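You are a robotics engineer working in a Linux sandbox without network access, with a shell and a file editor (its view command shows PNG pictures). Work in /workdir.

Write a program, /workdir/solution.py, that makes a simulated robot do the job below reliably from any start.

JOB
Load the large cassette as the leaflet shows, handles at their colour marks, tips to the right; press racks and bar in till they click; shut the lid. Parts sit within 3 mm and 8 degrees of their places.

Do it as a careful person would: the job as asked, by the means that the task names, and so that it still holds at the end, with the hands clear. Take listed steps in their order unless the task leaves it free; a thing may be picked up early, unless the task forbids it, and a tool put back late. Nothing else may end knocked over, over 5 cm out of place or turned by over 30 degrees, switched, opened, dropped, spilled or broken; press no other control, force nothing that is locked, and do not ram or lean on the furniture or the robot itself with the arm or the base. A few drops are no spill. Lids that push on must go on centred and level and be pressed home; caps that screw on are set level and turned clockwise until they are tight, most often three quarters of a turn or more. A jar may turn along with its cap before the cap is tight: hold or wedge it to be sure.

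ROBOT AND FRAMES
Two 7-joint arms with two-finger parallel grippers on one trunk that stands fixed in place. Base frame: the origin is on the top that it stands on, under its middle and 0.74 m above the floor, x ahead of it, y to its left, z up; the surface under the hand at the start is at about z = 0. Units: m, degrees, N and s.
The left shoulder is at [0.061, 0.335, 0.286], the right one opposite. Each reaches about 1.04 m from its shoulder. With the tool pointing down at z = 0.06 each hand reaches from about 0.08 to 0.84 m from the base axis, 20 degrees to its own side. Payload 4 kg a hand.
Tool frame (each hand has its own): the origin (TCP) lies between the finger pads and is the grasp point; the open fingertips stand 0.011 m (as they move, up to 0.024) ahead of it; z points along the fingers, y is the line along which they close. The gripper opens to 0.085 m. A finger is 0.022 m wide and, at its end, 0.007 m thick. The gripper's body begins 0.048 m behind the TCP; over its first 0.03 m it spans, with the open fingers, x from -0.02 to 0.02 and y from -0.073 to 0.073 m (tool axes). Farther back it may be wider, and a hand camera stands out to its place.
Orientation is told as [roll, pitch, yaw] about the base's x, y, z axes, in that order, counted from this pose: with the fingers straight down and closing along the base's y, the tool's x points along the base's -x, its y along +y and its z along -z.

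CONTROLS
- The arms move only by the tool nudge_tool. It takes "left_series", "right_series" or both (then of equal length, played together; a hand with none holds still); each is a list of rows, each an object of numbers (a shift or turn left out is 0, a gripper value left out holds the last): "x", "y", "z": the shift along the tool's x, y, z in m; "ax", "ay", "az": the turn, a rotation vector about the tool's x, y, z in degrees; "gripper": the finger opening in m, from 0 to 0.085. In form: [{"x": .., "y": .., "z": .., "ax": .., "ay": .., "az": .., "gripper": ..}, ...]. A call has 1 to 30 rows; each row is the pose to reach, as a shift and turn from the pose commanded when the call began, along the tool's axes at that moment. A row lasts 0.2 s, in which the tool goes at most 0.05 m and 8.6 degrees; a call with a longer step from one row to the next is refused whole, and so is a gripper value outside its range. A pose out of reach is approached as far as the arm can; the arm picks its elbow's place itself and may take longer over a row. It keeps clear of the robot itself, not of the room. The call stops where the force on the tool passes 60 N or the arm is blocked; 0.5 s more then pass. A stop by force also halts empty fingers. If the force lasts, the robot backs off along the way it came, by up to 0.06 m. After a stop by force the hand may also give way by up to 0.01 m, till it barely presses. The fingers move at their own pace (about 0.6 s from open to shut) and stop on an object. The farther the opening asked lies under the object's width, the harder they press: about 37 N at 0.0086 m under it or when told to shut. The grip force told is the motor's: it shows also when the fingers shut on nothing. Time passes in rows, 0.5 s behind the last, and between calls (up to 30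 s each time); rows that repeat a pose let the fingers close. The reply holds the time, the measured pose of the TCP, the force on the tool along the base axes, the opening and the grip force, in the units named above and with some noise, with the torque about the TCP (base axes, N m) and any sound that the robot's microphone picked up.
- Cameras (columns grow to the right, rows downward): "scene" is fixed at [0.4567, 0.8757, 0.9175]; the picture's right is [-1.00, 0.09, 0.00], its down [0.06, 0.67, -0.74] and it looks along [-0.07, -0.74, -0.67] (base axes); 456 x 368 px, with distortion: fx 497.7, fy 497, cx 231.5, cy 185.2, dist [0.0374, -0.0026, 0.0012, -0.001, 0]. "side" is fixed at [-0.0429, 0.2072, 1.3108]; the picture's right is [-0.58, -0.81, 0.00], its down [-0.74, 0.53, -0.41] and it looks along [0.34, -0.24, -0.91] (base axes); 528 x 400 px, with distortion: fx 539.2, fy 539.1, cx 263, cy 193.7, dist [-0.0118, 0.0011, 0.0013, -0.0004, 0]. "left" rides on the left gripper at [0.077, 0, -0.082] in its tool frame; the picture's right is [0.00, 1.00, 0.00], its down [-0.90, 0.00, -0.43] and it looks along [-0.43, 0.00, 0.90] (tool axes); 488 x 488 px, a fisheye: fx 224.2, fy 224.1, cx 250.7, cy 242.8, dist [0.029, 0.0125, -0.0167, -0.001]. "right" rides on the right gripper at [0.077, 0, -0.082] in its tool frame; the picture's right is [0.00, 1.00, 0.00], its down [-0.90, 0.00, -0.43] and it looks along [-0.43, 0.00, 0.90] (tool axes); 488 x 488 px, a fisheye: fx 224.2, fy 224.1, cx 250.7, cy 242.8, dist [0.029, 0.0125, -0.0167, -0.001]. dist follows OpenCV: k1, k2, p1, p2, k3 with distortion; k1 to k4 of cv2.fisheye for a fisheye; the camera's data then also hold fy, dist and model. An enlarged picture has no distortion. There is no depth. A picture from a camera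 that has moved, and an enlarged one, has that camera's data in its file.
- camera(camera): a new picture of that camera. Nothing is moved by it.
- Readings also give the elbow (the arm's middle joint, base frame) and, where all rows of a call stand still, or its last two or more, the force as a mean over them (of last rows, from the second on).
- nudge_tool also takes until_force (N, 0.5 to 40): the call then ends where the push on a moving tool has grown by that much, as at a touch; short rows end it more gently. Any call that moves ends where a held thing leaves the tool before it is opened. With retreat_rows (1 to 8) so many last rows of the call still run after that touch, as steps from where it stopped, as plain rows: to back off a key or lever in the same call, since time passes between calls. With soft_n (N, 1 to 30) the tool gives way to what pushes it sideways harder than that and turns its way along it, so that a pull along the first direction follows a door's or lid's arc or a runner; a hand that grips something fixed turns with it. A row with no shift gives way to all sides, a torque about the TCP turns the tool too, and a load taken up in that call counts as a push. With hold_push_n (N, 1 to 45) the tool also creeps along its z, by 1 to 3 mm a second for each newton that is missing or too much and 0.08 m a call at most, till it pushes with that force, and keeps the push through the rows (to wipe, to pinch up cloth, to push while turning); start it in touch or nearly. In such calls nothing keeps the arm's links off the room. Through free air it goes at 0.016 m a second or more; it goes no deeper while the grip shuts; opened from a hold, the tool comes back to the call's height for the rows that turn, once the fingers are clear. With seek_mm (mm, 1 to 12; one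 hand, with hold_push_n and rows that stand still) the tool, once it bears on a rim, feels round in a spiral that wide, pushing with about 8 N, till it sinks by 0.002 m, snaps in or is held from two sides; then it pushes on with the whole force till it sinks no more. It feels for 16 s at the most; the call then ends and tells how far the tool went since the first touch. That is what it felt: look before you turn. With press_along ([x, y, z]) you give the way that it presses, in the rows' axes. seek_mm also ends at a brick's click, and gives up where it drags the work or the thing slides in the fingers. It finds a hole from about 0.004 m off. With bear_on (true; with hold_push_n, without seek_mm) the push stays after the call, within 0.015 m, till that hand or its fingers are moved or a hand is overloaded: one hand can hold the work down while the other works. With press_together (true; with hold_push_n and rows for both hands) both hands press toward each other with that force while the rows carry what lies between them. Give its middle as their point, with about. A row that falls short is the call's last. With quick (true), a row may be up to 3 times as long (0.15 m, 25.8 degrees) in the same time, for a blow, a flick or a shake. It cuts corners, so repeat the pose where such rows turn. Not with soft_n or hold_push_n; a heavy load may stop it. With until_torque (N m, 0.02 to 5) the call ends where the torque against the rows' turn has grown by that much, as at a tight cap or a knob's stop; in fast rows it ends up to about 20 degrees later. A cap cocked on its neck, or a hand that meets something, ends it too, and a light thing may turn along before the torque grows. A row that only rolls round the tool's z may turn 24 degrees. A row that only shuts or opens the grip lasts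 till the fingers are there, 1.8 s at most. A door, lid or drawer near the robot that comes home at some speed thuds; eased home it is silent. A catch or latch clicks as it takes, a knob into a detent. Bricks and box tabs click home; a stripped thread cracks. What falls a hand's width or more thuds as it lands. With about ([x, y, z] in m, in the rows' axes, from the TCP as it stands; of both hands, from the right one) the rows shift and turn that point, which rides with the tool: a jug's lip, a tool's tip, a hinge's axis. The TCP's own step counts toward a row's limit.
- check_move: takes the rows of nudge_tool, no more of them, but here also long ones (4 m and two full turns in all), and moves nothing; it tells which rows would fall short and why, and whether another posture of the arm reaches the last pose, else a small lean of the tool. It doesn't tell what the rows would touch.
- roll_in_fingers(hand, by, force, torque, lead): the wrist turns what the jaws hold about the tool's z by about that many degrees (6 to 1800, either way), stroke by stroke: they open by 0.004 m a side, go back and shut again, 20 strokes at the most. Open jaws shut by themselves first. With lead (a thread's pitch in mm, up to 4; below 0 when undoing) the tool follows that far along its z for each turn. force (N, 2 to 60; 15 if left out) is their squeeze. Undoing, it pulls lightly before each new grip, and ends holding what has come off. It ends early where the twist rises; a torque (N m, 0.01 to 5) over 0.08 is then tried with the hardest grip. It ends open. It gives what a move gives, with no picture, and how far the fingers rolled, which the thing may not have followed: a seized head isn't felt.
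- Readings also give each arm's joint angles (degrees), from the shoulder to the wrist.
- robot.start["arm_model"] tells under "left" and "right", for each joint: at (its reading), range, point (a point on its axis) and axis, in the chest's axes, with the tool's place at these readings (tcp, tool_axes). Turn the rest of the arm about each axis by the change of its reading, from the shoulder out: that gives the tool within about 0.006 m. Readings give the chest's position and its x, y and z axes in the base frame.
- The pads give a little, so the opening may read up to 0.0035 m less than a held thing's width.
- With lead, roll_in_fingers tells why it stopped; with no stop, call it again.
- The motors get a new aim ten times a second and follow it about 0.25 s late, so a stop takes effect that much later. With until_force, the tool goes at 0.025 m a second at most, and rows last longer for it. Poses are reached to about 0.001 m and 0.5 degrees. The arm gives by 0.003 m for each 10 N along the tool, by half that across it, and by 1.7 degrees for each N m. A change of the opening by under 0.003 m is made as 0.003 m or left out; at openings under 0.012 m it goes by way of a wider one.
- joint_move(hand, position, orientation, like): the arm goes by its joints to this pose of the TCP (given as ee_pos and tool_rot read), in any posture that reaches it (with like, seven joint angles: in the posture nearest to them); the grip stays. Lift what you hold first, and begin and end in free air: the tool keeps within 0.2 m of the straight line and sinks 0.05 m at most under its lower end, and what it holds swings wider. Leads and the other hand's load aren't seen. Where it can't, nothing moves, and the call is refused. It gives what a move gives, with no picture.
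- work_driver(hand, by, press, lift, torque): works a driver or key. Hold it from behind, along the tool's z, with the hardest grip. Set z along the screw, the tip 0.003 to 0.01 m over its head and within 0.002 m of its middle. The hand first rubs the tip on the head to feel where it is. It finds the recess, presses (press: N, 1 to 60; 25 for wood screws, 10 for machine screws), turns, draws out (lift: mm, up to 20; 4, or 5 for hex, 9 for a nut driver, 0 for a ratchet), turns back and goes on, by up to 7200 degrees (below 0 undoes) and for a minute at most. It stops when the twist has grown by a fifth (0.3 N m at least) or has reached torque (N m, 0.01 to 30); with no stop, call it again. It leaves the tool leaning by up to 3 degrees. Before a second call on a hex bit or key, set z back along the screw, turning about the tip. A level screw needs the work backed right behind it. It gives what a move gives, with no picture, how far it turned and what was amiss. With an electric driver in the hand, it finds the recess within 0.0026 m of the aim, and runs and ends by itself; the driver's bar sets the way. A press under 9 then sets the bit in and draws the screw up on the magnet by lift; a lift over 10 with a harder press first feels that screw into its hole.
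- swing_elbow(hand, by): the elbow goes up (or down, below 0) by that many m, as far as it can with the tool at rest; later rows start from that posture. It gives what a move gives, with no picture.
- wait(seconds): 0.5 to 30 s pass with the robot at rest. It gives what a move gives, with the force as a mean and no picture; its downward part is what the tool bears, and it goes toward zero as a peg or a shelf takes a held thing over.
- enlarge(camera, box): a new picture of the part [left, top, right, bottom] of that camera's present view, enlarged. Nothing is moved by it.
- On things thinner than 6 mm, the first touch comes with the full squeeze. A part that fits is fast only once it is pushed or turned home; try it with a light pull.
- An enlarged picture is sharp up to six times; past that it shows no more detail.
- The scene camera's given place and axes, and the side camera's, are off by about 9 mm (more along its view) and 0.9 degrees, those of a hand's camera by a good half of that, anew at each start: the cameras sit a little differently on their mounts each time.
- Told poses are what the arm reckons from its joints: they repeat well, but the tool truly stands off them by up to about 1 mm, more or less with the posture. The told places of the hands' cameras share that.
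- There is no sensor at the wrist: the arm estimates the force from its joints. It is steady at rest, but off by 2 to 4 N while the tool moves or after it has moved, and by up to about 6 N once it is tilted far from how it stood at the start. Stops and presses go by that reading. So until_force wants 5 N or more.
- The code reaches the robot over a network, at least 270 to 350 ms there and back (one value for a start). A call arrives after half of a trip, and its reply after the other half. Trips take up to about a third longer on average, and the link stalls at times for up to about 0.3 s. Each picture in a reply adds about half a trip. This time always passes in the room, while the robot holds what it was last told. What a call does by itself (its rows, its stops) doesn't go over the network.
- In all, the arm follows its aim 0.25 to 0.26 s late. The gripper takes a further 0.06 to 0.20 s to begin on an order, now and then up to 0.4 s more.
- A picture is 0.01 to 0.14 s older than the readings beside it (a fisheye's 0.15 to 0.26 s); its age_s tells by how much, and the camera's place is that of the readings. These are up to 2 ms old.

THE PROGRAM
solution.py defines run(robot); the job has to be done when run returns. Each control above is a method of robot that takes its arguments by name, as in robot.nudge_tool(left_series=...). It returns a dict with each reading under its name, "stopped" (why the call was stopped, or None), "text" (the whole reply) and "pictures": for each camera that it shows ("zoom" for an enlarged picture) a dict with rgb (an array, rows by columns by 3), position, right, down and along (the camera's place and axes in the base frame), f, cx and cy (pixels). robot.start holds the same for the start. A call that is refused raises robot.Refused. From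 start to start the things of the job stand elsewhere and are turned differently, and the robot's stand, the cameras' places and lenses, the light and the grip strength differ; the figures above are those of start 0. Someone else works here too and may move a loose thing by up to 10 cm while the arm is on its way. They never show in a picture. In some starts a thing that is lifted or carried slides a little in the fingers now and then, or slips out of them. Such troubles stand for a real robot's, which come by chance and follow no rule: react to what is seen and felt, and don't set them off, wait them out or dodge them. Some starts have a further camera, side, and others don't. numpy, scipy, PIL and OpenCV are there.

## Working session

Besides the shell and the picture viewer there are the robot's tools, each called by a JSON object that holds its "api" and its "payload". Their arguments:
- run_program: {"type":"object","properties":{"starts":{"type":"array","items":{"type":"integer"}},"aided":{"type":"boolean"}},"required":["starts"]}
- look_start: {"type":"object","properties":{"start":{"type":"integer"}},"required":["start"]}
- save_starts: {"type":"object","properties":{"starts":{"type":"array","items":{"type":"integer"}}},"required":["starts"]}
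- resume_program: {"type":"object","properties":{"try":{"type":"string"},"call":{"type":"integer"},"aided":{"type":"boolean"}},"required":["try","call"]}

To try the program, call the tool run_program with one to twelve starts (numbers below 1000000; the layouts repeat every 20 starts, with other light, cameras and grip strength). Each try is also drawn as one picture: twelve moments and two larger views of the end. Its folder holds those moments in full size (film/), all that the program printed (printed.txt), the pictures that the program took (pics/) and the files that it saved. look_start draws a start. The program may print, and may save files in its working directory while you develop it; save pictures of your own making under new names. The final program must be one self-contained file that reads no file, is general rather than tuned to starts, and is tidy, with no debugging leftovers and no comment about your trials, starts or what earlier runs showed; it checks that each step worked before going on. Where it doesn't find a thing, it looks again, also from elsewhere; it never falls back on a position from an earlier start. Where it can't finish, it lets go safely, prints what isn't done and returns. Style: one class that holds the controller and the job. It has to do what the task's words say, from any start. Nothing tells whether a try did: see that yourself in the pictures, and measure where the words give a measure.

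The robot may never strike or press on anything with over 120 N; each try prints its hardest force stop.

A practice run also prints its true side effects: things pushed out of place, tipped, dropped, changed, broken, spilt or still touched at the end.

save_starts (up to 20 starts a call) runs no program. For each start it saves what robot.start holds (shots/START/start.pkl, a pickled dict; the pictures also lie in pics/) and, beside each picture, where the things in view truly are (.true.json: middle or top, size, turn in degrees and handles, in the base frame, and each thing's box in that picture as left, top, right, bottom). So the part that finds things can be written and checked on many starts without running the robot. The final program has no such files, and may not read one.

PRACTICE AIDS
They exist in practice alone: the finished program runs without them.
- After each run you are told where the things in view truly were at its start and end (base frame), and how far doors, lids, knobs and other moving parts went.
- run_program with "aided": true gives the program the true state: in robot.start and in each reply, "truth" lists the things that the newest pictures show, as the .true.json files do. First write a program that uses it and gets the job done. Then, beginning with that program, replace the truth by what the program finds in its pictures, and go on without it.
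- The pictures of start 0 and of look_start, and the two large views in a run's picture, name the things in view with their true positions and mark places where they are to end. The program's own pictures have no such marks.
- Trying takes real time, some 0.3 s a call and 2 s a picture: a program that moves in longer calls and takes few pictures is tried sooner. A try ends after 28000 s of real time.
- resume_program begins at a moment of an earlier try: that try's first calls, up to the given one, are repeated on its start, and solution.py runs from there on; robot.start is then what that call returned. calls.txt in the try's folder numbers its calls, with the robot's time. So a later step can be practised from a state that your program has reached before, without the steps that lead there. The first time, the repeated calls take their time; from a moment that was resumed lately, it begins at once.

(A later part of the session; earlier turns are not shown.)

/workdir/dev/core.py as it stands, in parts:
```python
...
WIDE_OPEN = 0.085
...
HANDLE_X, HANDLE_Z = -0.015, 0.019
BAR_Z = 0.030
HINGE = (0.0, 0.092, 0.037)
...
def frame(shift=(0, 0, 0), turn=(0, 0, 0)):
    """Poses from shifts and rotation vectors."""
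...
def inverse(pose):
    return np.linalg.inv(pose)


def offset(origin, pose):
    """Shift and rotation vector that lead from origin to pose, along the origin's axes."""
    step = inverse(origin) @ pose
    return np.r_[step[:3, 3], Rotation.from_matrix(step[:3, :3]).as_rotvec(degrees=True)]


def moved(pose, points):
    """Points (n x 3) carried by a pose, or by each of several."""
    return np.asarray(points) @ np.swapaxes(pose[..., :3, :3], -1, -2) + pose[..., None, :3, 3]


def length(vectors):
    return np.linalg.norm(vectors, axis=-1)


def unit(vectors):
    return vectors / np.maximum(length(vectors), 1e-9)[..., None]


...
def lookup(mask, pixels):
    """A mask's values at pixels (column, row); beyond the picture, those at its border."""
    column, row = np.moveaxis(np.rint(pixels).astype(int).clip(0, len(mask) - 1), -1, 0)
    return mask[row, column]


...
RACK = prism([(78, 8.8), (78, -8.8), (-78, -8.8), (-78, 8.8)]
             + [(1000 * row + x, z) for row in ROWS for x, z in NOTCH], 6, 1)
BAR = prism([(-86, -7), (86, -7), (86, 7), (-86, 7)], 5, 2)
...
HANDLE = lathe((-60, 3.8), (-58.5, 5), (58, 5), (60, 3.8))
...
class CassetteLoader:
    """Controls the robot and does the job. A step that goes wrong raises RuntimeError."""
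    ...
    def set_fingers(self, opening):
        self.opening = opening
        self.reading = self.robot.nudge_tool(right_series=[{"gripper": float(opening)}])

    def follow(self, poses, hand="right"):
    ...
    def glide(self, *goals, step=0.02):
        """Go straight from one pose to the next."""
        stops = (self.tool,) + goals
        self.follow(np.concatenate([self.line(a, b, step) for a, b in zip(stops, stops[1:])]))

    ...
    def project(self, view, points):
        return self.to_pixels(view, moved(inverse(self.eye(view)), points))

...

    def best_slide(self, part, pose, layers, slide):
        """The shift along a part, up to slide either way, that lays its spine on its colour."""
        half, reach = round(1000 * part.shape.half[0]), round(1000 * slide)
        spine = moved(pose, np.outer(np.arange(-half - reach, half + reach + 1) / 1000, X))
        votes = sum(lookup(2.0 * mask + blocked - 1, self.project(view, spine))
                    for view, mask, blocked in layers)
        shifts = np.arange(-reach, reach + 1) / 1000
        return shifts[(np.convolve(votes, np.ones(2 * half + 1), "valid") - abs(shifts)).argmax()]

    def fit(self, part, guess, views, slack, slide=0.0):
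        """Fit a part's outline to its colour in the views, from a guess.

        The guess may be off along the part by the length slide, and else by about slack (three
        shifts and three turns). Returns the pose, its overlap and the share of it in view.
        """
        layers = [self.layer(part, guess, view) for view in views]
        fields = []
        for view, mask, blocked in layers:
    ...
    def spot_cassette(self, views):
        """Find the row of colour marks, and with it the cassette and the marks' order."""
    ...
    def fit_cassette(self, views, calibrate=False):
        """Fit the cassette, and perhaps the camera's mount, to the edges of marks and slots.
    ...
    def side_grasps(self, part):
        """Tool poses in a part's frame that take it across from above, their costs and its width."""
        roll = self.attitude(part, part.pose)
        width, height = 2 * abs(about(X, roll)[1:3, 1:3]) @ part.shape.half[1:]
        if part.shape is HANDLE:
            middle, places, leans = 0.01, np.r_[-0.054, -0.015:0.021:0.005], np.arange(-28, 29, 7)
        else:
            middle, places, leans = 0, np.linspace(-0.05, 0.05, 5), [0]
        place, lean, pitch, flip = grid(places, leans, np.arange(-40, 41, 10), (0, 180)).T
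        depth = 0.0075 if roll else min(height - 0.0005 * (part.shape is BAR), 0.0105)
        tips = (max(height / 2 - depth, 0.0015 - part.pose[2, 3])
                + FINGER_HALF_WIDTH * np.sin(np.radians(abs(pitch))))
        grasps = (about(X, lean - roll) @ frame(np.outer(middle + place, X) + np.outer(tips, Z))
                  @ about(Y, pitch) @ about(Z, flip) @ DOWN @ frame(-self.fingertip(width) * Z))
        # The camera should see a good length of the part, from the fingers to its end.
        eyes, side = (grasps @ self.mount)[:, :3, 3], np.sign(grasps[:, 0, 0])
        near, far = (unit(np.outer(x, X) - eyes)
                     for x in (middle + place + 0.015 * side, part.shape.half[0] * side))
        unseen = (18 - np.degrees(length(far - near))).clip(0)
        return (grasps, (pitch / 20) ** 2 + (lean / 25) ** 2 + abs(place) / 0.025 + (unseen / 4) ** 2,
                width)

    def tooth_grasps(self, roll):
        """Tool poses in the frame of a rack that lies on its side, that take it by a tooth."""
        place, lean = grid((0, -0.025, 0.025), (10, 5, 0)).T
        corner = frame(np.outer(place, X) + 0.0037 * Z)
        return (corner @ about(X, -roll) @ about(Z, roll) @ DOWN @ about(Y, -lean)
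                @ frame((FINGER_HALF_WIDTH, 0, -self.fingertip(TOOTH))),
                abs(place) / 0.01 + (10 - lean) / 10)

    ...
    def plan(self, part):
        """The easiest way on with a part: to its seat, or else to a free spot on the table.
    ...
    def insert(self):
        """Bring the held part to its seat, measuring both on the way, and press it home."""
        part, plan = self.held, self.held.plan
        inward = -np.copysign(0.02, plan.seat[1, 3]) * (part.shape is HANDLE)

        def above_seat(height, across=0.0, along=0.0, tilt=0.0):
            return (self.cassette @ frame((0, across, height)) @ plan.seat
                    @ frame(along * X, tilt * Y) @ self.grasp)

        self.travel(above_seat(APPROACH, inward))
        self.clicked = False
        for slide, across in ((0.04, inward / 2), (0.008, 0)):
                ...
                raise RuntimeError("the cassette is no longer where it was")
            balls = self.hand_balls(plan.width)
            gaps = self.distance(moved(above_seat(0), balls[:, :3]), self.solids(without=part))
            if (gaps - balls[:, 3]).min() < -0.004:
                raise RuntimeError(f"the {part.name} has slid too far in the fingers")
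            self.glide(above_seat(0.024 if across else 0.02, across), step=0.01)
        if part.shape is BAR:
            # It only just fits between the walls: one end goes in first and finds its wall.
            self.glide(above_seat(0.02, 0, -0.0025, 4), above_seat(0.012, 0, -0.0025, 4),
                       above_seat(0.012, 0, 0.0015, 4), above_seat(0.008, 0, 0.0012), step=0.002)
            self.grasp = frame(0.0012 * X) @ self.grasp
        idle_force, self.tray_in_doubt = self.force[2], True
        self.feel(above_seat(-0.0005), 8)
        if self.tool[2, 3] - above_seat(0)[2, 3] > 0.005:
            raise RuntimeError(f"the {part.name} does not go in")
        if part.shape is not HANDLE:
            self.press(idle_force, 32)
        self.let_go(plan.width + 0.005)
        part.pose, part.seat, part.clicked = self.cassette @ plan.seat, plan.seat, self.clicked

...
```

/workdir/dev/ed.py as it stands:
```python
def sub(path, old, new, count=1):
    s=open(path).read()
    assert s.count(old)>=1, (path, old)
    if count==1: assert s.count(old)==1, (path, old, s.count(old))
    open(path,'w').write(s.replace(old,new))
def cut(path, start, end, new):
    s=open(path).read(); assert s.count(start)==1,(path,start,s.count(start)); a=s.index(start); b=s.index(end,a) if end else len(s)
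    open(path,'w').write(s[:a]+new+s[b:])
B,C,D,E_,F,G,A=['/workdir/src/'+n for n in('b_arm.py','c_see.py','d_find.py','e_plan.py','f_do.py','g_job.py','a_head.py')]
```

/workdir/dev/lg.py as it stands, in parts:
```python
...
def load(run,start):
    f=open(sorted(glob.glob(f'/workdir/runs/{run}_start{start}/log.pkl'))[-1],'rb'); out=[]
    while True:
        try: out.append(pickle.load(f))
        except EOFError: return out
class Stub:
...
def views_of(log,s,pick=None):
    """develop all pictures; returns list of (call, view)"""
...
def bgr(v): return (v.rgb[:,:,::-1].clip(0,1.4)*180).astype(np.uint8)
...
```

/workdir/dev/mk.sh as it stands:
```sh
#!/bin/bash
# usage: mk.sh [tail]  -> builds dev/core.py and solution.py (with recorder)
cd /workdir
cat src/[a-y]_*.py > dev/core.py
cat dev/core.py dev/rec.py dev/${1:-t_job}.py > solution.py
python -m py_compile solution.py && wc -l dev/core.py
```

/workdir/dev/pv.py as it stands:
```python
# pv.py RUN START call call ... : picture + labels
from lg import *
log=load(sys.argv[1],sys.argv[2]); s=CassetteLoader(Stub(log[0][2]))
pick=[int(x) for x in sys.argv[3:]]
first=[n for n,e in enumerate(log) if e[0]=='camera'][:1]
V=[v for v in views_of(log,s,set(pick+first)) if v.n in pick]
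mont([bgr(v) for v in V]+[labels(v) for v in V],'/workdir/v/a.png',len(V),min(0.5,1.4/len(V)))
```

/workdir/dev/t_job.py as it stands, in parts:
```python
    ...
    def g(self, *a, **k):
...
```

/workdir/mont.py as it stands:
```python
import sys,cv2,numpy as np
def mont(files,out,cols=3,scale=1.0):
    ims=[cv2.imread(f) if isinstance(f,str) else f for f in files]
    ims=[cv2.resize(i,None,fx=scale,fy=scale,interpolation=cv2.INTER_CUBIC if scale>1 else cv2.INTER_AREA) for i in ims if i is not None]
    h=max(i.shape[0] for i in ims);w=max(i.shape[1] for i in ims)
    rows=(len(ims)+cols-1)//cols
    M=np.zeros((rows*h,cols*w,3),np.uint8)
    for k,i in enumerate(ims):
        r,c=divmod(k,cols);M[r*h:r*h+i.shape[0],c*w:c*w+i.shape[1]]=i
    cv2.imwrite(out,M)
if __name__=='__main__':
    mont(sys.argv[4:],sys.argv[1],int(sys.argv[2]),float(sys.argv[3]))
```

```bash
cd /workdir; cat > dev/sh.sh <<'E'
#!/bin/bash
# sh.sh RUN START from to : compact trace lines
sed -n "$3,$4p" /workdir/runs/$1_start$2/trace.txt | grep -v "enlarge\|camera" | sed -e 's/q \[[^]]*\]//' -e 's/instrument//' -e 's/stopped in row \([0-9]*\) (right hand): \(.\{0,30\}\)[^|]*/STOP\1 \2/' -e 's/right hand out of reach[^|]*/oor/' -e 's/, /,/g' -e 's/ nudge//' | cut -c1-${5:-150}
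E
chmod +x dev/sh.sh; grep -n -E "!!|>> (insert|press_on|swing_lid|shut_lid)" runs/012_start2/trace.txt | cut -c1-60 | tr '\n' ';'; n=$(grep -n '!!' runs/012_start2/trace.txt | head -1 | cut -d: -f1); echo; dev/sh.sh 012 2 $((n-9)) $((n+1)); n=$(grep -n '>> insert' runs/012_start2/trace.txt | tail -1 | cut -d: -f1); dev/sh.sh 012 2 $n $((n+120))
```

```text
123:>> insert [];171:  !! pick the fingers met something by the second rack;172:  !! advance the fingers met something by the second rac;238:>> insert [];291:>> insert [];378:>> insert [];426:>> insert [];475:>> insert [];526:>> insert [];578:>> insert [];633:>> insert [];699:>> insert [];727:>> shut_lid [];737:>> swing_lid [];745:>> shut_lid [];749:>> press_on [~];760:>> shut_lid [];
   in_place second rack P(0.3010 -0.3634 0.0060 y-178.7 p0.0 r90.0) -> False [] 
   plan second rack P(0.3010 -0.3634 0.0060 y-178.7 p0.0 r90.0) -> plan c=5.2 seat=None roll=18.0 g=P(-0.0250 0.0217 0.0187 y-90.0 p80.0 r-180.0)  
>> pick [second rack P(0.3010 -0.3634 0.0060 y-178.7 p0.0 r90.0)]
#106 t=207 [0.3138,-0.3539,0.1148] [5.2,0.1,-179.1] F [-0.5,-0.8,1.6] g 0.0168  
#107 t=210 [0.3251,-0.3343,0.087] [-0.1,-10.0,-88.7] F [1.0,0.8,0.9] g 0.0168  
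#108 t=212 [0.3252,-0.3345,0.0872] [0.0,-10.0,-88.9] F [0.9,0.8,0.8] g 0.0168  
#110 t=214 [0.3252,-0.34,0.0572] [-0.2,-10.0,-88.4] F [0.7,-0.3,1.8] g 0.0168  
#111 t=217 [0.3261,-0.3433,0.037] [-0.1,-10.0,-88.4] F [1.5,1.2,2.1] g 0.0168  STOP10 the force on the tool changed 
  !! pick the fingers met something by the second rack
  !! advance the fingers met something by the second rack
>> insert []
#404 t=772 [0.2271,-0.0772,0.1113] [0.4,-10.0,-90.7] F [0.2,0.8,0.1] g 0.0139  
   check_grasp  -> . in tool P(-0.0230 0.0006 -0.0182 y0.0 p-10.7 r-0.0) ov=0.96/1.00
   fit_cassette  -> 0.843 P(0.2283 -0.0568 0.0000 y-0.9 p0.0 r0.0) 
#406 t=774 [0.2269,-0.0763,0.0717] [-0.2,-10.6,-91.0] F [2.0,1.0,2.0] g 0.0139  
   check_grasp  -> . in tool P(-0.0224 0.0008 -0.0183 y0.0 p-11.0 r-0.0) ov=0.96/1.00
   fit_cassette  -> 0.730 P(0.2286 -0.0571 0.0000 y-0.9 p0.0 r0.0) 
#408 t=776 [0.228,-0.0753,0.0718] [-0.3,-11.2,-91.0] F [1.2,1.1,2.2] g 0.0139  
#409 t=779 [0.2278,-0.0769,0.0606] [0.4,-11.0,-91.0] F [3.7,0.2,-0.3] g 0.0139  
#410 t=781 [0.2272,-0.0762,0.054] [-0.1,-10.4,-90.8] F [1.6,-0.5,6.4] g 0.0139  
#411 t=782 [0.2274,-0.0759,0.0537] [-0.1,-10.5,-90.8] F [1.4,-0.8,9.7] g 0.0139  
#412 t=783 [0.2275,-0.0758,0.0535] [-0.1,-10.5,-90.8] F [0.8,-2.1,14.9] g 0.0139  
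#413 t=784 [0.2274,-0.0767,0.0522] [-0.1,-10.6,-90.8] F [0.0,-2.1,18.4] g 0.0139  heard: snap
#414 t=785 [0.2274,-0.0766,0.0522] [-0.1,-10.8,-90.8] F [1.1,0.4,2.0] g 0.0139  
#415 t=786 [0.2275,-0.0763,0.0533] [-0.1,-10.8,-90.8] F [1.9,0.8,1.5] g 0.0188  
#416 t=788 [0.2269,-0.0731,0.0724] [-0.1,-10.8,-90.8] F [1.1,-0.3,1.4] g 0.0188  
#417 t=789 [0.227,-0.0667,0.1018] [-0.1,-10.8,-90.8] F [0.8,-0.5,0.3] g 0.0188  
>> review []
>> find_cassette []
#418 t=791 [0.2282,-0.1329,0.1885] [0.4,0.1,-89.9] F [-0.1,0.6,0.4] g 0.0188  
#420 t=794 [0.2958,-0.0066,0.2519] [-0.3,0.1,-30.0] F [0.6,0.4,-0.1] g 0.0188  
   fit_cassette  -> 0.767 P(0.2276 -0.0568 0.0000 y-0.8 p0.0 r0.0) 
   measure holding bar P(0.2276 -0.0562 0.0300 y-90.9 p0.0 r0.0) -> True  ov=0.91/1.00
   in_place holding bar P(0.2276 -0.0562 0.0300 y-90.9 p0.0 r0.0) -> True [[-0.5,0.0,0.0,0.0,-0.0,-0.1]] 
>> shut_lid []
>> find_cassette []
#422 t=798 [0.2269,-0.1333,0.1867] [-0.2,0.1,-90.2] F [2.1,1.0,1.0] g 0.0188  
#424 t=801 [0.2929,-0.0068,0.254] [-0.3,0.0,-29.7] F [0.5,-1.4,-0.3] g 0.0188  
   fit_cassette  -> 0.762 P(0.2278 -0.0566 0.0000 y-0.7 p0.0 r0.0) 
#426 t=803 [0.2669,0.0441,0.3395] [0.3,-0.3,-60.1] F [1.1,-0.6,0.9] g 0.0188  
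   find_lid  -> P(0.2307 0.1067 0.2134 y-0.7 p-0.0 r-111.5) 112.01628264578932 ov=0.84/1.00
>> swing_lid []
#428 t=806 [0.2669,0.0439,0.3392] [0.3,-0.3,-60.0] F [1.2,-0.6,1.0] g 0.0644  
#429 t=808 [0.2305,0.1057,0.2761] [-0.1,0.3,-90.9] F [0.8,-0.6,0.0] g 0.0644  
#430 t=811 [0.2304,0.1047,0.2363] [-0.1,-0.1,-90.9] F [0.9,0.5,0.7] g 0.0644  
#431 t=813 [0.2301,0.105,0.2366] [-0.1,-0.1,-90.8] F [-0.2,0.5,0.5] g 0.0399  
#432 t=819 [0.227,-0.1598,0.0717] [0.3,-9.3,-90.5] F [0.4,4.7,0.7] g 0.0399  
#433 t=821 [0.2269,-0.1602,0.071] [0.3,-9.4,-90.4] F [1.9,-0.3,1.3] g 0.0647  
#434 t=823 [0.2268,-0.1525,0.1218] [0.3,-9.8,-90.4] F [2.2,-1.1,1.0] g 0.0647  
>> shut_lid []
#435 t=825 [0.2648,-0.2305,0.1646] [-0.1,0.0,-60.4] F [1.7,1.2,0.3] g 0.0647  
   find_lid  -> P(0.2277 -0.1540 0.0493 y-0.6 p0.0 r-3.9) 3.705154948966977 ov=0.89/1.00
>> press_on [~]
#437 t=828 [0.2645,-0.2302,0.1642] [-0.2,-0.1,-60.1] F [1.3,1.4,0.0] g 0.0  
#438 t=830 [0.228,-0.1341,0.1054] [0.2,-0.1,-120.1] F [-0.1,-0.2,1.8] g 0.0  
#439 t=834 [0.2284,-0.1336,0.0708] [-0.2,-0.1,-120.1] F [-0.4,-0.4,4.5] g 0.0  
#440 t=835 [0.2283,-0.1337,0.0697] [-0.2,-0.1,-120.0] F [-0.7,-0.8,9.0] g 0.0  
#441 t=836 [0.2283,-0.1337,0.069] [-0.1,-0.2,-120.0] F [-0.8,-1.2,12.4] g 0.0  
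#442 t=837 [0.2282,-0.1335,0.0684] [-0.1,-0.2,-120.0] F [-1.1,-1.5,15.2] g 0.0  
#443 t=838 [0.2282,-0.1337,0.0668] [-0.1,-0.2,-120.0] F [-1.4,-2.0,15.5] g 0.0  
#444 t=839 [0.2282,-0.1337,0.0641] [-0.1,-0.2,-120.0] F [-1.8,-1.3,15.2] g 0.0  heard: click
#445 t=840 [0.2281,-0.1337,0.0645] [-0.2,-0.1,-120.0] F [-0.5,0.1,2.0] g 0.0  
#446 t=842 [0.2274,-0.1334,0.1052] [-0.2,0.0,-120.0] F [1.0,0.6,1.2] g 0.0  
>> shut_lid []
#447 t=844 [0.2646,-0.2306,0.1665] [0.2,0.0,-59.9] F [0.4,0.3,1.5] g 0.0  
   find_lid  -> P(0.2278 -0.1544 0.0420 y-0.6 p0.0 r-1.9) 1.5055560536796109 ov=0.89/1.00
#449 t=848 [0.2667,0.0877,0.2732] [-0.2,0.0,-60.0] F [0.1,-1.2,0.4] g 0.0  
#450 swing t=850 [0.2668,0.0873,0.2733] [-0.2,0.1,-60.0] F [0.8,0.0,0.0] g 0.0  oor
```

View /workdir/runs/012_start2/film.png

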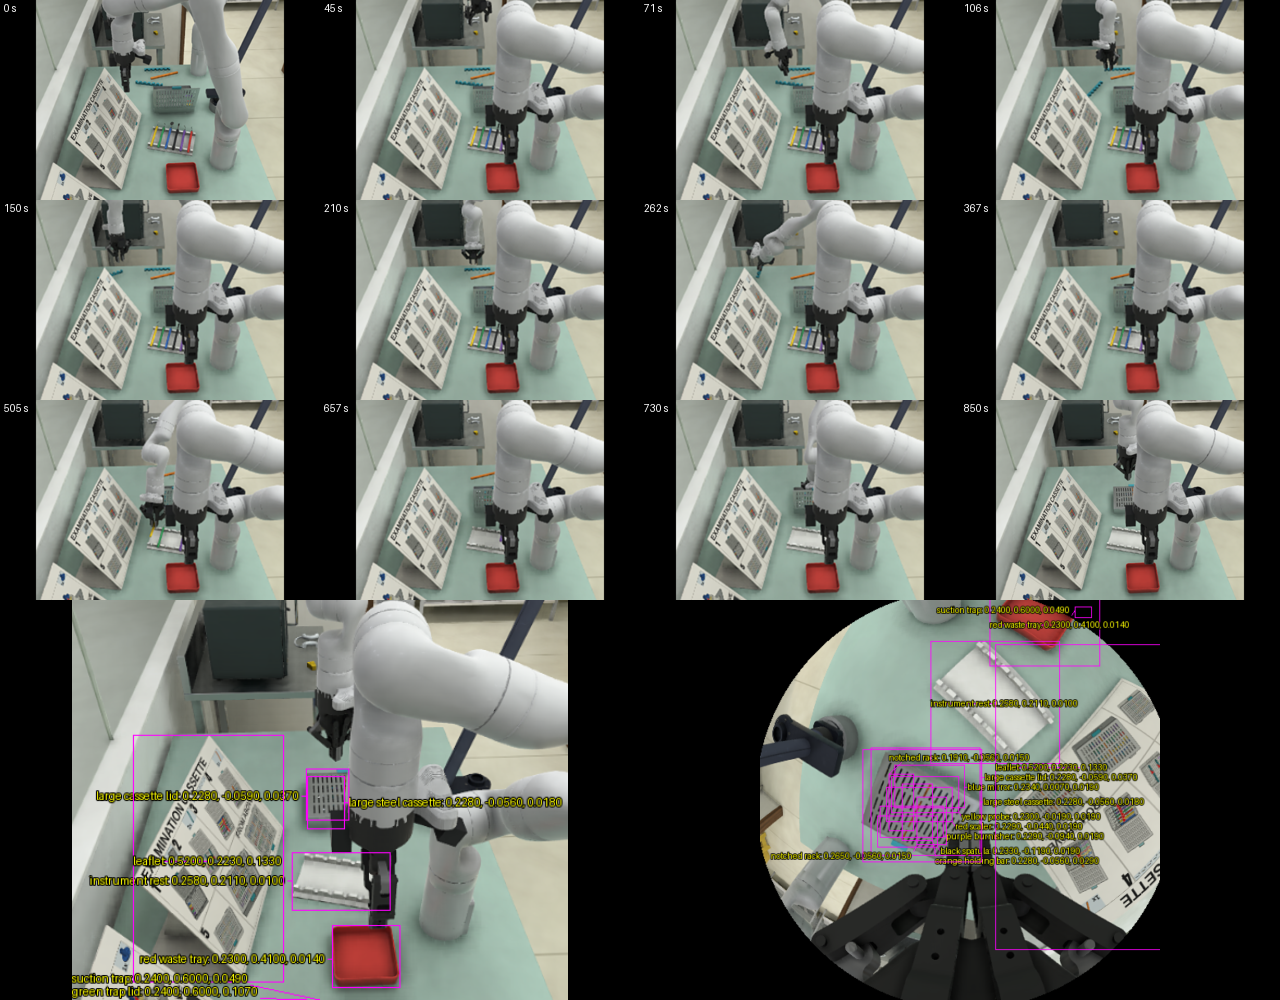

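```bash
cd /workdir/dev; cat > mv.py <<'E'
# mv.py RUN START : when did things (other than the held part) move
from lg import *
log=load(sys.argv[1],sys.argv[2])
last={}
for n,(name,kw,rep) in enumerate(log):
    if isinstance(rep,str): continue
    for t in rep.get('truth') or []:
        k=t['name']
        if not k.startswith(('large steel','instrument rest','red waste','leaflet')): continue
        c=np.array(t['centre'])
        if k in last and length(c-last[k][1])>0.0015: print(k,'#%d..%d'%(last[k][0],n),np.round((c-last[k][1])*1000),t['yaw']); last[k]=[n,c]
        last.setdefault(k,[n,c])[0]=n
E
python mv.py 012 2
```

```text
instrument rest #310..311 [ 2. -1.  0.] -105.0
instrument rest #337..338 [2. 0. 0.] -105.0
large steel cassette #371..372 [-1.  9.  0.] -1.0
```

```bash
cd /workdir; ln() { grep -n "^#$1 " runs/012_start2/trace.txt | cut -d: -f1; }; a=$(ln 369); dev/sh.sh 012 2 $((a-12)) $((a+16)) 170; a=$(ln 310);  dev/sh.sh 012 2 $((a-9)) $((a+3))
```

```text
   in_place holding bar P(0.2604 -0.2987 0.0050 y-160.3 p-0.0 r0.0) -> False [] 
   plan holding bar P(0.2604 -0.2987 0.0050 y-160.3 p-0.0 r0.0) -> plan c=3.4 seat=P(0.0000 0.0000 0.0300 y-90.0 p0.0 r0.0) roll=0 g=P(0.0418 0.0000 0.0228 y180.0 p-20.0 
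>> pick [holding bar P(0.2604 -0.2987 0.0050 y-160.3 p-0.0 r0.0)]
#361 t=702 [0.2407,-0.3058,0.0839] [-0.3,-20.3,-160.2] F [-0.3,-0.4,2.9] g 0.0145  
#362 t=704 [0.2407,-0.3056,0.0841] [-0.2,-20.3,-160.3] F [-0.3,-0.5,2.9] g 0.0244  
#364 t=706 [0.2306,-0.3102,0.0554] [0.0,-19.9,-160.3] F [0.8,-0.4,2.5] g 0.0244  
#365 t=709 [0.2219,-0.3125,0.0277] [0.0,-19.9,-160.3] F [-0.8,-0.5,2.4] g 0.0244  
#366 t=710 [0.222,-0.3125,0.0279] [0.0,-19.8,-160.3] F [-0.7,-0.5,2.5] g 0.0139  
#367 t=713 [0.2348,-0.3098,0.0772] [-0.2,-20.3,-160.7] F [1.7,0.0,-0.2] g 0.0139  
>> insert []
#368 t=717 [0.226,-0.1075,0.1123] [0.2,-20.0,-90.2] F [1.7,0.9,1.6] g 0.0139  
   check_grasp  -> . in tool P(-0.0370 0.0008 -0.0121 y-0.2 p-22.4 r-0.1) ov=0.97/0.95
   fit_cassette  -> 0.731 P(0.2287 -0.0659 0.0000 y-0.5 p0.0 r0.0) 
#370 t=719 [0.228,-0.0976,0.0759] [-0.1,-22.3,-90.3] F [2.4,-4.1,5.3] g 0.0139  
   check_grasp  -> . in tool P(-0.0314 0.0008 -0.0162 y0.0 p-24.4 r-0.0) ov=0.96/1.00
   fit_cassette  -> 0.724 P(0.2289 -0.0660 0.0000 y-0.4 p0.0 r0.0) 
#372 t=721 [0.2281,-0.0889,0.0774] [0.4,-24.5,-90.6] F [0.9,-4.5,2.6] g 0.0139  
#373 t=724 [0.2282,-0.0874,0.0664] [-0.3,-24.1,-90.4] F [1.7,-3.0,3.0] g 0.0139  
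#374 t=726 [0.2281,-0.0881,0.0565] [0.3,-24.2,-90.6] F [1.2,-1.7,1.9] g 0.0139  
#375 t=727 [0.228,-0.0882,0.0553] [0.2,-24.3,-90.6] F [1.1,-1.8,2.0] g 0.0139  
#376 t=728 [0.2281,-0.0884,0.0549] [0.2,-24.4,-90.6] F [1.1,-1.8,5.0] g 0.0139  
#377 t=729 [0.228,-0.0886,0.0546] [0.2,-24.6,-90.6] F [0.8,-3.9,10.9] g 0.0139  
#378 t=730 [0.2281,-0.0887,0.0544] [0.3,-24.9,-90.6] F [0.6,-3.3,16.8] g 0.0139  
#379 t=731 [0.2282,-0.0888,0.0542] [0.3,-25.0,-90.6] F [0.7,-3.4,20.1] g 0.0139  
#380 t=732 [0.2281,-0.089,0.0538] [0.4,-25.1,-90.7] F [1.9,-3.9,24.5] g 0.0139  
#381 t=733 [0.2282,-0.0891,0.0534] [0.3,-25.1,-90.6] F [0.5,-4.7,30.3] g 0.0139  
   measure green  P(0.3026 0.2007 0.0190 y75.4 p0.0 r-0.0) -> True  ov=0.84/1.00
   measure purple  P(0.2099 0.2246 0.0190 y75.4 p0.0 r0.0) -> True  ov=0.86/1.00
   in_place green  P(0.3026 0.2007 0.0190 y-104.6 p-0.0 r-0.0) -> False [] 
   plan green  P(0.3026 0.2007 0.0190 y-104.6 p-0.0 r-0.0) -> plan c=0.9 seat=P(-0.0150 -0.0125 0.0190 y0.0 p0.0 r0.0) roll=0 g=P(0.0142 0.0000 0.0205
>> pick [green  P(0.3026 0.2007 0.0190 y-104.6 p-0.0 r-0.0)]
#306 t=596 [0.2954,0.177,0.0993] [-0.2,10.5,-104.5] F [0.3,-0.5,-0.5] g 0.0145  
#307 t=597 [0.2956,0.1774,0.0988] [-0.1,10.4,-104.6] F [0.2,0.2,-0.3] g 0.0205  
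#309 t=599 [0.2986,0.1812,0.0684] [-0.2,9.8,-104.6] F [-0.2,-0.5,1.0] g 0.0205  
#310 t=602 [0.2993,0.1862,0.0398] [-0.1,9.8,-104.6] F [0.2,0.1,-0.1] g 0.0205  
#311 t=603 [0.2994,0.1862,0.0402] [-0.1,9.9,-104.6] F [0.1,0.0,0.1] g 0.0096  
#312 t=606 [0.2978,0.1796,0.0904] [0.2,10.0,-104.5] F [0.3,0.4,0.2] g 0.0096  
>> insert []
```

```bash
cd /workdir/dev; python pv.py 012 2 369 371; python - <<'E'
from lg import *
log=load('012',2); s=CassetteLoader(Stub(log[0][2]))
for n in (367,368,370,372,374,381):
    s.reading=log[n][2]
    for t in log[n][2]['truth']:
        if t['name'].startswith('orange'): print(n,moved(inverse(s.tool),[t['centre']]).round(4),t['tilt'])
E
```

```text
367 [[ 0.047  -0.      0.0073]] 0
368 [[ 0.047  -0.0002  0.0077]] 0
370 [[ 0.0466 -0.0002  0.0067]] 1
372 [[0.0473 0.0004 0.0052]] 2
374 [[ 0.0438  0.0005 -0.0005]] 7
381 [[ 0.0437  0.0004 -0.0013]] 7
```

View /workdir/v/a.png

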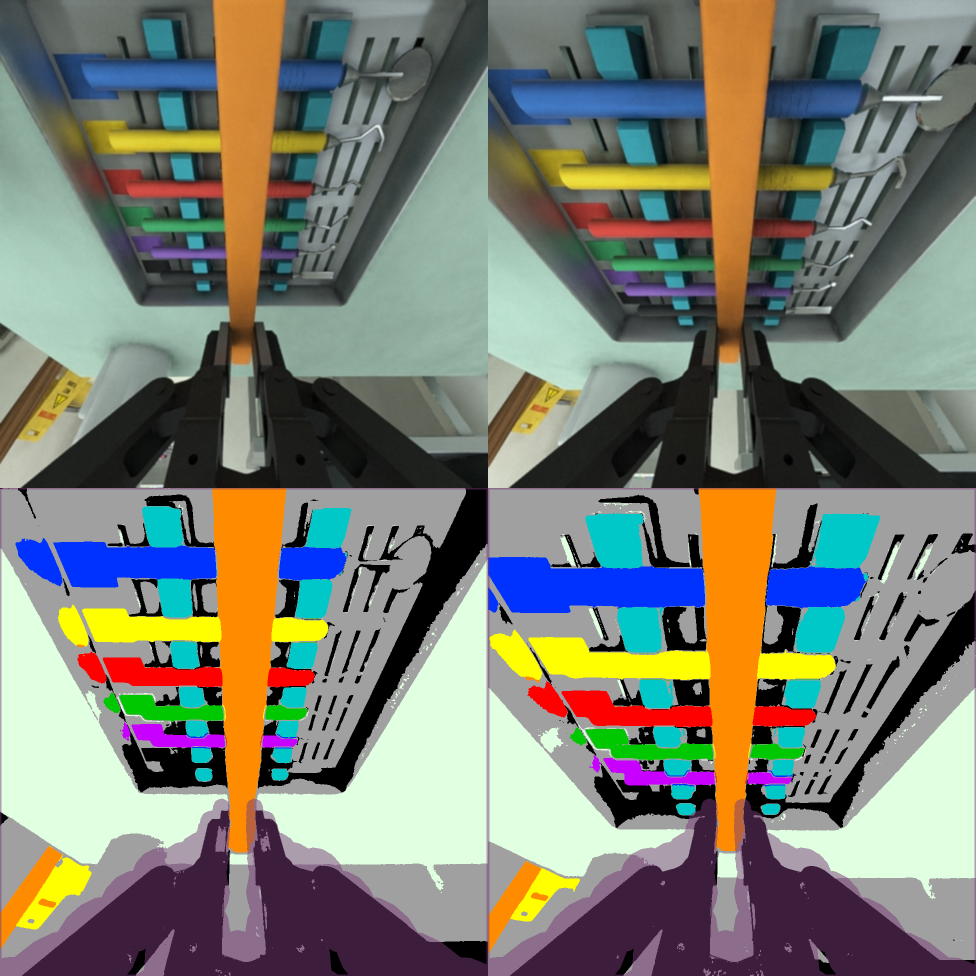

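```bash
cd /workdir/dev; python - <<'E'
from ed import *
cut(C,'    def best_slide(','    def fit(self','''    def best_slide(self, part, pose, layers, slide):
        """The shift along a part, up to slide either way, that lays its length on its colour."""
        places, shifts = np.arange(-0.18, 0.18, 0.001), np.linspace(-slide, slide, 81)
        half, scores = part.shape.half, -abs(shifts)
        for view, mask, blocked in layers:
            votes = lookup(2.0 * mask + blocked - 1,
                           self.project(view, moved(pose, np.outer(places, X))))
            eye = (inverse(pose) @ self.eye(view))[:3, 3]
            slant = abs(places - eye[0]) * half[1:].min() / length(eye[1:])
            scores += (abs(places - shifts[:, None]) < half[0] + slant) @ votes
        return shifts[scores.argmax()]

''')
cut(E_,'        # The camera should see a good','    def tooth_grasps','''        # The camera should see a good length of the part, from the fingers to its end.
        eyes, side = grasps @ self.mount, np.sign(grasps[:, 0, 0])
        near, far = (unit(np.outer(x, X) - eyes[:, :3, 3])
                     for x in (middle + place + 0.015 * side, part.shape.half[0] * side))
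        unseen = ((18 - np.degrees(length(far - near))).clip(0) / 4) ** 2
        unseen += 3 * ((far * eyes[:, :3, 2]).sum(1) < 0.66)
        return grasps, (pitch / 20) ** 2 + (lean / 25) ** 2 + abs(place) / 0.025 + unseen, width

''')
sub(B,'''        self.opening = opening
        self.reading = self.robot.nudge_tool(right_series=[{"gripper": float(opening)}])
''','''        """Open or shut the fingers; they make a small change exactly only by way of a wider one."""
        widths = [opening]
        if 0 < abs(opening - self.opening) < 0.0035:
            widths.insert(0, min(opening + 0.007, WIDE_OPEN))
        self.opening = opening
        self.reading = self.robot.nudge_tool(
            right_series=[{"gripper": float(width)} for width in widths])
''')
sub(F,"inward = -np.copysign(0.02, plan.seat[1, 3]) * (part.shape is HANDLE)","inward = 0 if part.shape is RACK else 0.02 if plan.seat[1, 3] < -0.01 else -0.02")
sub(A,'BAR_Z = 0.030','BAR_Z = 0.0294')
E
./mk.sh; python t8.py 011 2 6 | cut -c1-90 | grep -v "yellow d\|red d\|green d" | awk 'NR<8||NR>16' ; python - <<'E'
from lg import *
log=load('012',2); s=CassetteLoader(Stub(log[0][2]))
pics=[n for n,e in enumerate(log) if e[0] in('camera','enlarge')]
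L=views_of(log,s,set(pics[:9])); s.spot_cassette(L[:5]); s.fit_cassette(L[5:9],True); s.fit_cassette(L[5:9],True)
for n in (369,371,405,407):
    v=views_of(log,s,{n})[0]; s.reading=v.reading; p=s.bar
    t=[t for t in v.truth if t['name'].startswith('orange')][0]
    true=frame(t['centre'],(t['yaw']-90)*Z); s.held=p; p.pose=true@frame(0.006*X); g=s.grasp=inverse(true)@s.tool
    axes=abs(g[:3,:3]); turns=axes@(0.7,4,0.7)
    pose,ov,_=s.fit(p,p.pose,[v],np.r_[axes@(0.005,0.001,0.002),turns],0.04)
    print(n,np.round(offset(true,pose)*(1e3,1e3,1e3,1,1,1),1),ov)
E
```

```text
1488 dev/core.py
177  bla 0.6 0.7 z1.5 o0.82 |
227  bla 0.9 0.6 z0.1 o0.82 | blu 0.6 -1.0 z-0.1 o0.94 |
253  bla 1.1 1.0 z0.4 o0.81 | yel 0.2 -0.5 z-1.3 o0.91 | blu 1.1 -0.9 z0.3 o0.96 |
282  bla 0.6 1.2 z1.4 o0.80 | red 0.1 0.0 z-0.4 o0.93 | yel -0.1 -0.2 z-0.2 o0.91 | blu 0.
hand 167 black d1 cam x-88 z79 [ 1.  -0.7 -0.6  0.  -0.1  0.2] 0.94
hand 169 black d2 cam x-88 z79 [ 1.5 -0.2 -0.1  0.   0.1  0.3] 0.94
hand 196 blue d11 cam x-65 z103 [ 1.6 -0.2 -0.2 -0.  -1.8  0.3] 0.89
hand 417 purple d4 cam x111 z55 [-1.4 -0.4 -0.5  0.   1.6  0. ] 0.93
hand 419 purple d4 cam x110 z56 [-1.2 -0.5 -0.7  0.  -0.1 -0.2] 0.93
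hand 441 black d-35 cam x65 z73 [-0.1 -0.2 -0.7  0.   1.2  0.4] 0.93
hand 443 black d-36 cam x63 z74 [-0.5 -0.3 -0.   0.   0.6 -0.1] 0.90
hand 466 purple d4 cam x111 z56 [-0.9 -0.1 -0.2  0.   0.9 -0. ] 0.92
hand 468 purple d3 cam x110 z56 [-0.9 -0.4 -0.5  0.  -0.3 -0. ] 0.93
369 [ 3.6  0.1  0.1  0.   0.8 -0.1] 0.9750443022217015
371 [ 5.2  0.8  0.3 -0.1  0.6 -0.5] 0.9693617140613607
405 [ 4.9  0.4  0.4  0.   1.3 -0.3] 0.920977985290057
407 [2.5 0.1 0.3 0.  0.2 0.1] 0.9617783386317859
```

```bash
cd /workdir/dev; python - <<'E'
from lg import *
log=load('012',2); s=CassetteLoader(Stub(log[0][2]))
pics=[n for n,e in enumerate(log) if e[0] in('camera','enlarge')]
L=views_of(log,s,set(pics[:9])); s.spot_cassette(L[:5]); s.fit_cassette(L[5:9],True); s.fit_cassette(L[5:9],True)
ims=[]
for n in (369,405):
    v=views_of(log,s,{n})[0]; s.reading=v.reading; p=s.bar
    t=[t for t in v.truth if t['name'].startswith('orange')][0]
    true=frame(t['centre'],(t['yaw']-90)*Z); s.held=p; p.pose=true@frame(0.006*X); g=s.grasp=inverse(true)@s.tool
    axes=abs(g[:3,:3]); turns=axes@(0.7,4,0.7)
    pose,ov,_=s.fit(p,p.pose,[v],np.r_[axes@(0.005,0.001,0.002),turns],0.04)
    im=bgr(v); im[v.blind]=im[v.blind]//2+np.array([60,30,60],np.uint8)
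    for P,c in((true,(0,255,0)),(pose,(255,0,0))):
        for q in s.project(v,moved(P,BAR.rims)): cv2.circle(im,tuple(q.round().astype(int).tolist()),1,c,-1)
    ims+= [im[0:200,380:620],im[600:800,380:620]]
mont(ims,'/workdir/v/a.png',4,1.4)
E
```

```text
(no output)
```

View /workdir/v/a.png

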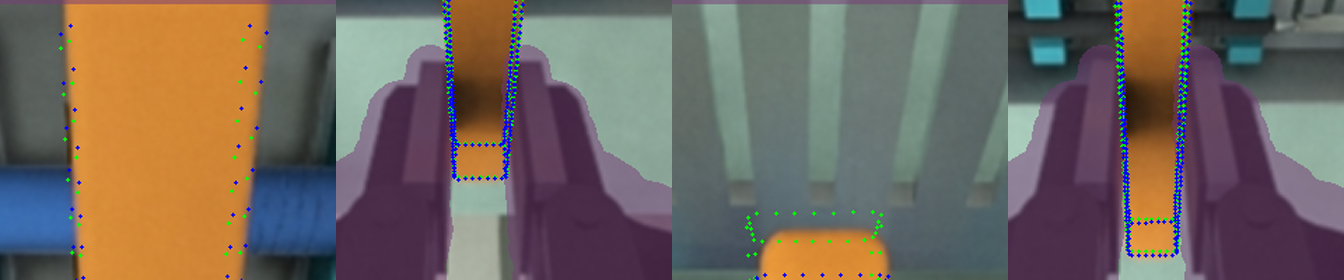

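```bash
cd /workdir/dev; python - <<'E'
from ed import *
sub(C,'''            votes = lookup(2.0 * mask + blocked - 1,
                           self.project(view, moved(pose, np.outer(places, X))))
''','''            pixels = self.project(view, moved(pose, np.outer(places, X)))
            votes = lookup(2.0 * mask + blocked - 1, pixels) * length(np.gradient(pixels, axis=0))
''')
E
./mk.sh; python - <<'E'
from lg import *
log=load('012',2); s=CassetteLoader(Stub(log[0][2]))
pics=[n for n,e in enumerate(log) if e[0] in('camera','enlarge')]
L=views_of(log,s,set(pics[:9])); s.spot_cassette(L[:5]); s.fit_cassette(L[5:9],True); s.fit_cassette(L[5:9],True)
for n in (369,371,405,407):
  v=views_of(log,s,{n})[0]; s.reading=v.reading; p=s.bar
  for d in (0.008,-0.02):
    t=[t for t in v.truth if t['name'].startswith('orange')][0]
    true=frame(t['centre'],(t['yaw']-90)*Z); s.held=p; p.pose=true@frame(d*X); g=s.grasp=inverse(true)@s.tool
    axes=abs(g[:3,:3]); turns=axes@(0.7,4,0.7)
    pose,ov,_=s.fit(p,p.pose,[v],np.r_[axes@(0.005,0.001,0.002),turns],0.04)
    print(n,np.round(offset(true,pose)*(1e3,1e3,1e3,1,1,1),1),round(ov,2))
E
```

```text
1488 dev/core.py
369 [ 5.   0.1  0.1 -0.   1.2 -0.1] 0.97
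369 [-1.3  0.1  0.9  0.  -0.1 -0.2] 0.98
371 [ 5.9  0.8 -0.5 -0.   0.4 -0.4] 0.97
371 [ 0.7  0.8  0.5 -0.  -0.5 -0.4] 0.98
405 [ 1.4  0.4  0.3  0.   0.  -0.4] 0.96
405 [ 1.4  0.4  0.3 -0.   0.  -0.4] 0.96
407 [2.5 0.1 0.3 0.  0.1 0.1] 0.96
407 [2.5 0.1 0.2 0.  0.1 0.1] 0.96
```

```bash
cd /workdir/dev; python - <<'E'
from ed import *
sub(F,'''            self.glide(above_seat(0.02, 0, -0.0025, 4), above_seat(0.012, 0, -0.0025, 4),
                       above_seat(0.012, 0, 0.0015, 4), above_seat(0.008, 0, 0.0012), step=0.002)
            self.grasp = frame(0.0012 * X) @ self.grasp
''','''            self.glide(above_seat(0.02, 0, -0.0035, 4), above_seat(0.012, 0, -0.0035, 4),
                       above_seat(0.012, 0, 0.003, 4), above_seat(0.008, 0, 0.0027), step=0.002)
            self.grasp = frame(0.0027 * X) @ self.grasp
''')
E
./mk.sh; ls ../runs/012_start2; du -sh ../runs; df -h /workdir | tail -1
```

```text
1488 dev/core.py
calls.txt
film
film.png
log.pkl
pics
printed.txt
solution.py
trace.txt
835M	../runs
/dev/vda        252G  2.3G   79G   3% /
```

{"api": "run_program", "payload": {"starts": [0,1,8], "aided": true}}

```text
start 0: the program ran to its end; ended at 1171 s after 666 calls; force stops 0; side effects: none; picture: runs/013_start0/film.png
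truly, at the start (base frame, m): large steel cassette middle [0.323, -0.176, 0.018], turned 4.0 degrees; blue mirror middle [0.37, 0.057, 0.019], turned -66.0 degrees; yellow probe middle [0.427, 0.087, 0.019], turned -66.0 degrees; red scaler middle [0.28, 0.022, 0.019], turned -66.0 degrees; green plugger middle [0.397, 0.074, 0.019], turned -66.0 degrees; purple burnisher middle [0.309, 0.035, 0.019], turned -66.0 degrees; black spatula middle [0.34, 0.045, 0.019], turned -66.0 degrees; notched rack middle [0.3, -0.308, 0.009], turned -90.0 degrees; notched rack middle [0.408, -0.374, 0.006], turned -90.0 degrees; orange holding bar middle [0.285, -0.437, 0.005], turned -87.0 degrees; leaflet middle [0.622, 0.156, 0.133], turned -79.0 degrees; large cassette lid middle [0.314, -0.049, 0.125], turned to 112.0 degrees (shut 0.0, open 112.0); instrument rest middle [0.347, 0.067, 0.01], turned -66.0 degrees; mouth prop middle [0.35, -0.7, 0.129], turned 110.0 degrees; red waste tray middle [0.28, 0.31, 0.014], turned -90.0 degrees; ultraviolet cabinet door middle [0.433, -0.774, 0.237], turned to 0.0 degrees (shut 0.0, open 110.0)
truly, at the end (base frame, m): large steel cassette middle [0.323, -0.174, 0.018], turned 4.0 degrees; blue mirror middle [0.323, -0.111, 0.019], turned 4.0 degrees; yellow probe middle [0.321, -0.136, 0.019], turned 4.0 degrees; red scaler middle [0.329, -0.161, 0.019], turned 4.0 degrees; green plugger middle [0.325, -0.186, 0.019], turned 4.0 degrees; purple burnisher middle [0.312, 0.037, 0.019], turned -67.0 degrees; black spatula middle [0.332, -0.236, 0.019], turned 4.0 degrees; notched rack middle [0.286, -0.176, 0.015], turned -176.0 degrees; notched rack middle [0.36, -0.171, 0.015], turned -176.0 degrees; orange holding bar middle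 [0.285, -0.437, 0.005], turned -87.0 degrees; large cassette lid middle [0.314, -0.047, 0.125], turned to 112.0 degrees (shut 0.0, open 112.0); instrument rest middle [0.35, 0.068, 0.01], turned -67.0 degrees; green trap lid middle [0.29, 0.5, 0.107], turned -90.0 degrees; suction trap middle [0.29, 0.5, 0.049], turned -90.0 degrees
truly, parts that move: large cassette lid turns from 0 (shut) to 112 (open) degrees: 112 at the start, 112 to 112 on the way, 112 at the end; ultraviolet cabinet door turns from 0 (shut) to 110 (open) degrees: 0 at the start, 0 to 0 on the way, 0 at the end
Setback: stopped in row 5 (right hand): the held thing left the tool; the commanded pose is now the measured one
Setback: stopped in row 12 (right hand): the held thing left the tool; the commanded pose is now the measured one
Traceback (most recent call last):
  File "solution.py", line 1547, in run
    s.do_job()
    ~~~~~~~~^^
  File "solution.py", line 1486, in do_job
    self.persist(self.load, count)
    ~~~~~~~~~~~~^^^^^^^^^^^^^^^^^^
  File "solution.py", line 1481, in persist
    raise RuntimeError("too many setbacks")
RuntimeError: too many setbacks

start 1: the program ran to its end; ended at 674 s after 379 calls; force stops 0; side effects: none; picture: runs/013_start1/film.png
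truly, at the start (base frame, m): large steel cassette middle [0.42, -0.157, 0.018], turned -90.0 degrees; blue mirror middle [0.254, 0.104, 0.019], turned -110.0 degrees; yellow probe middle [0.315, 0.086, 0.019], turned -110.0 degrees; red scaler middle [0.165, 0.141, 0.019], turned -110.0 degrees; green plugger middle [0.285, 0.097, 0.019], turned -110.0 degrees; purple burnisher middle [0.195, 0.13, 0.019], turned -110.0 degrees; black spatula middle [0.224, 0.116, 0.019], turned -110.0 degrees; notched rack middle [0.147, -0.297, 0.006], turned -179.0 degrees; notched rack middle [0.181, -0.106, 0.006], turned 154.0 degrees; orange holding bar middle [0.371, -0.361, 0.005], turned -147.0 degrees; leaflet middle [0.554, 0.175, 0.133], turned -87.0 degrees; large cassette lid middle [0.547, -0.158, 0.125], turned to 112.0 degrees (shut 0.0, open 112.0); instrument rest middle [0.244, 0.127, 0.01], turned -110.0 degrees; red waste tray middle [0.28, 0.36, 0.014], turned -90.0 degrees; mouth prop middle [0.35, -0.65, 0.129], turned 110.0 degrees; ultraviolet cabinet door middle [0.433, -0.724, 0.237], turned to 0.0 degrees (shut 0.0, open 110.0)
truly, at the end (base frame, m): large steel cassette middle [0.419, -0.157, 0.018], turned -90.0 degrees; blue mirror middle [0.481, -0.164, 0.019], turned -90.0 degrees; yellow probe middle [0.457, -0.16, 0.019], turned -90.0 degrees; red scaler middle [0.431, -0.159, 0.019], turned -90.0 degrees; green plugger middle [0.406, -0.159, 0.019], turned -90.0 degrees; purple burnisher middle [0.382, -0.159, 0.019], turned -90.0 degrees; black spatula middle [0.356, -0.162, 0.019], turned -90.0 degrees; notched rack middle [0.419, -0.194, 0.015], turned -90.0 degrees; notched rack middle [0.419, -0.12, 0.015], turned -90.0 degrees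; orange holding bar middle [0.419, -0.157, 0.029], turned -90.0 degrees; large cassette lid middle [0.416, -0.157, 0.037], turned to -0.0 degrees (shut 0.0, open 112.0); green trap lid middle [0.29, 0.55, 0.107], turned -90.0 degrees; leaflet middle [0.554, 0.175, 0.133], turned -87.0 degrees; suction trap middle [0.29, 0.55, 0.049], turned -90.0 degrees; clogged strainer middle [0.26, 0.715, 0.04], turned -90.0 degrees
truly, parts that move: large cassette lid turns from 0 (shut) to 112 (open) degrees: 112 at the start, -0 to 112 on the way, -0 at the end; ultraviolet cabinet door turns from 0 (shut) to 110 (open) degrees: 0 at the start, 0 to 0 on the way, 0 at the end; ultraviolet cabinet power switch turns from 0 (shut) to 50 (open) degrees: -0 at the start, -0 to -0 on the way, -0 at the end
DONE t=674

start 8: the program ran to its end; ended at 545 s after 377 calls; force stops 0; side effects: none; picture: runs/013_start8/film.png
truly, at the start (base frame, m): large steel cassette middle [0.185, -0.12, 0.018], turned 6.0 degrees; blue mirror middle [0.255, 0.086, 0.019], turned -86.0 degrees; yellow probe middle [0.318, 0.095, 0.019], turned -86.0 degrees; red scaler middle [0.159, 0.083, 0.019], turned -86.0 degrees; green plugger middle [0.286, 0.093, 0.019], turned -86.0 degrees; purple burnisher middle [0.19, 0.085, 0.019], turned -86.0 degrees; black spatula middle [0.223, 0.084, 0.019], turned -86.0 degrees; notched rack middle [0.306, -0.251, 0.009], turned -84.0 degrees; notched rack middle [0.368, -0.092, 0.006], turned 143.0 degrees; orange holding bar middle [0.275, -0.332, 0.005], turned -105.0 degrees; leaflet middle [0.611, 0.194, 0.133], turned -104.0 degrees; large cassette lid middle [0.17, 0.007, 0.125], turned to 112.0 degrees (shut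 0.0, open 112.0); red waste tray middle [0.28, 0.36, 0.014], turned -90.0 degrees; instrument rest middle [0.236, 0.103, 0.01], turned -86.0 degrees
truly, at the end (base frame, m): large steel cassette middle [0.185, -0.12, 0.018], turned 6.0 degrees; blue mirror middle [0.255, 0.086, 0.019], turned -86.0 degrees; yellow probe middle [0.318, 0.095, 0.019], turned -86.0 degrees; red scaler middle [0.159, 0.083, 0.019], turned -86.0 degrees; green plugger middle [0.286, 0.093, 0.019], turned -86.0 degrees; purple burnisher middle [0.19, 0.085, 0.019], turned -86.0 degrees; black spatula middle [0.223, 0.084, 0.019], turned -86.0 degrees; notched rack middle [0.221, -0.116, 0.016], turned 7.0 degrees; notched rack middle [0.368, -0.092, 0.006], turned 143.0 degrees; orange holding bar middle [0.275, -0.332, 0.005], turned -105.0 degrees; large cassette lid middle [0.17, 0.006, 0.125], turned to 112.0 degrees (shut 0.0, open 112.0); green trap lid middle [0.29, 0.55, 0.107], turned -90.0 degrees; instrument rest middle [0.236, 0.103, 0.01], turned -86.0 degrees; suction trap middle [0.29, 0.55, 0.049], turned -90.0 degrees; clogged strainer middle [0.26, 0.715, 0.04], turned -90.0 degrees
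truly, parts that move: large cassette lid turns from 0 (shut) to 112 (open) degrees: 112 at the start, 112 to 112 on the way, 112 at the end; ultraviolet cabinet door turns from 0 (shut) to 110 (open) degrees: 0 at the start, 0 to 0 on the way, 0 at the end; ultraviolet cabinet power switch turns from 0 (shut) to 50 (open) degrees: -0 at the start, -0 to -0 on the way, -0 at the end
Traceback (most recent call last):
  File "solution.py", line 1547, in run
    s.do_job()
    ~~~~~~~~^^
  File "solution.py", line 1486, in do_job
    self.persist(self.load, count)
    ~~~~~~~~~~~~^^^^^^^^^^^^^^^^^^
  File "solution.py", line 1481, in persist
    raise RuntimeError("too many setbacks")
RuntimeError: too many setbacks
```

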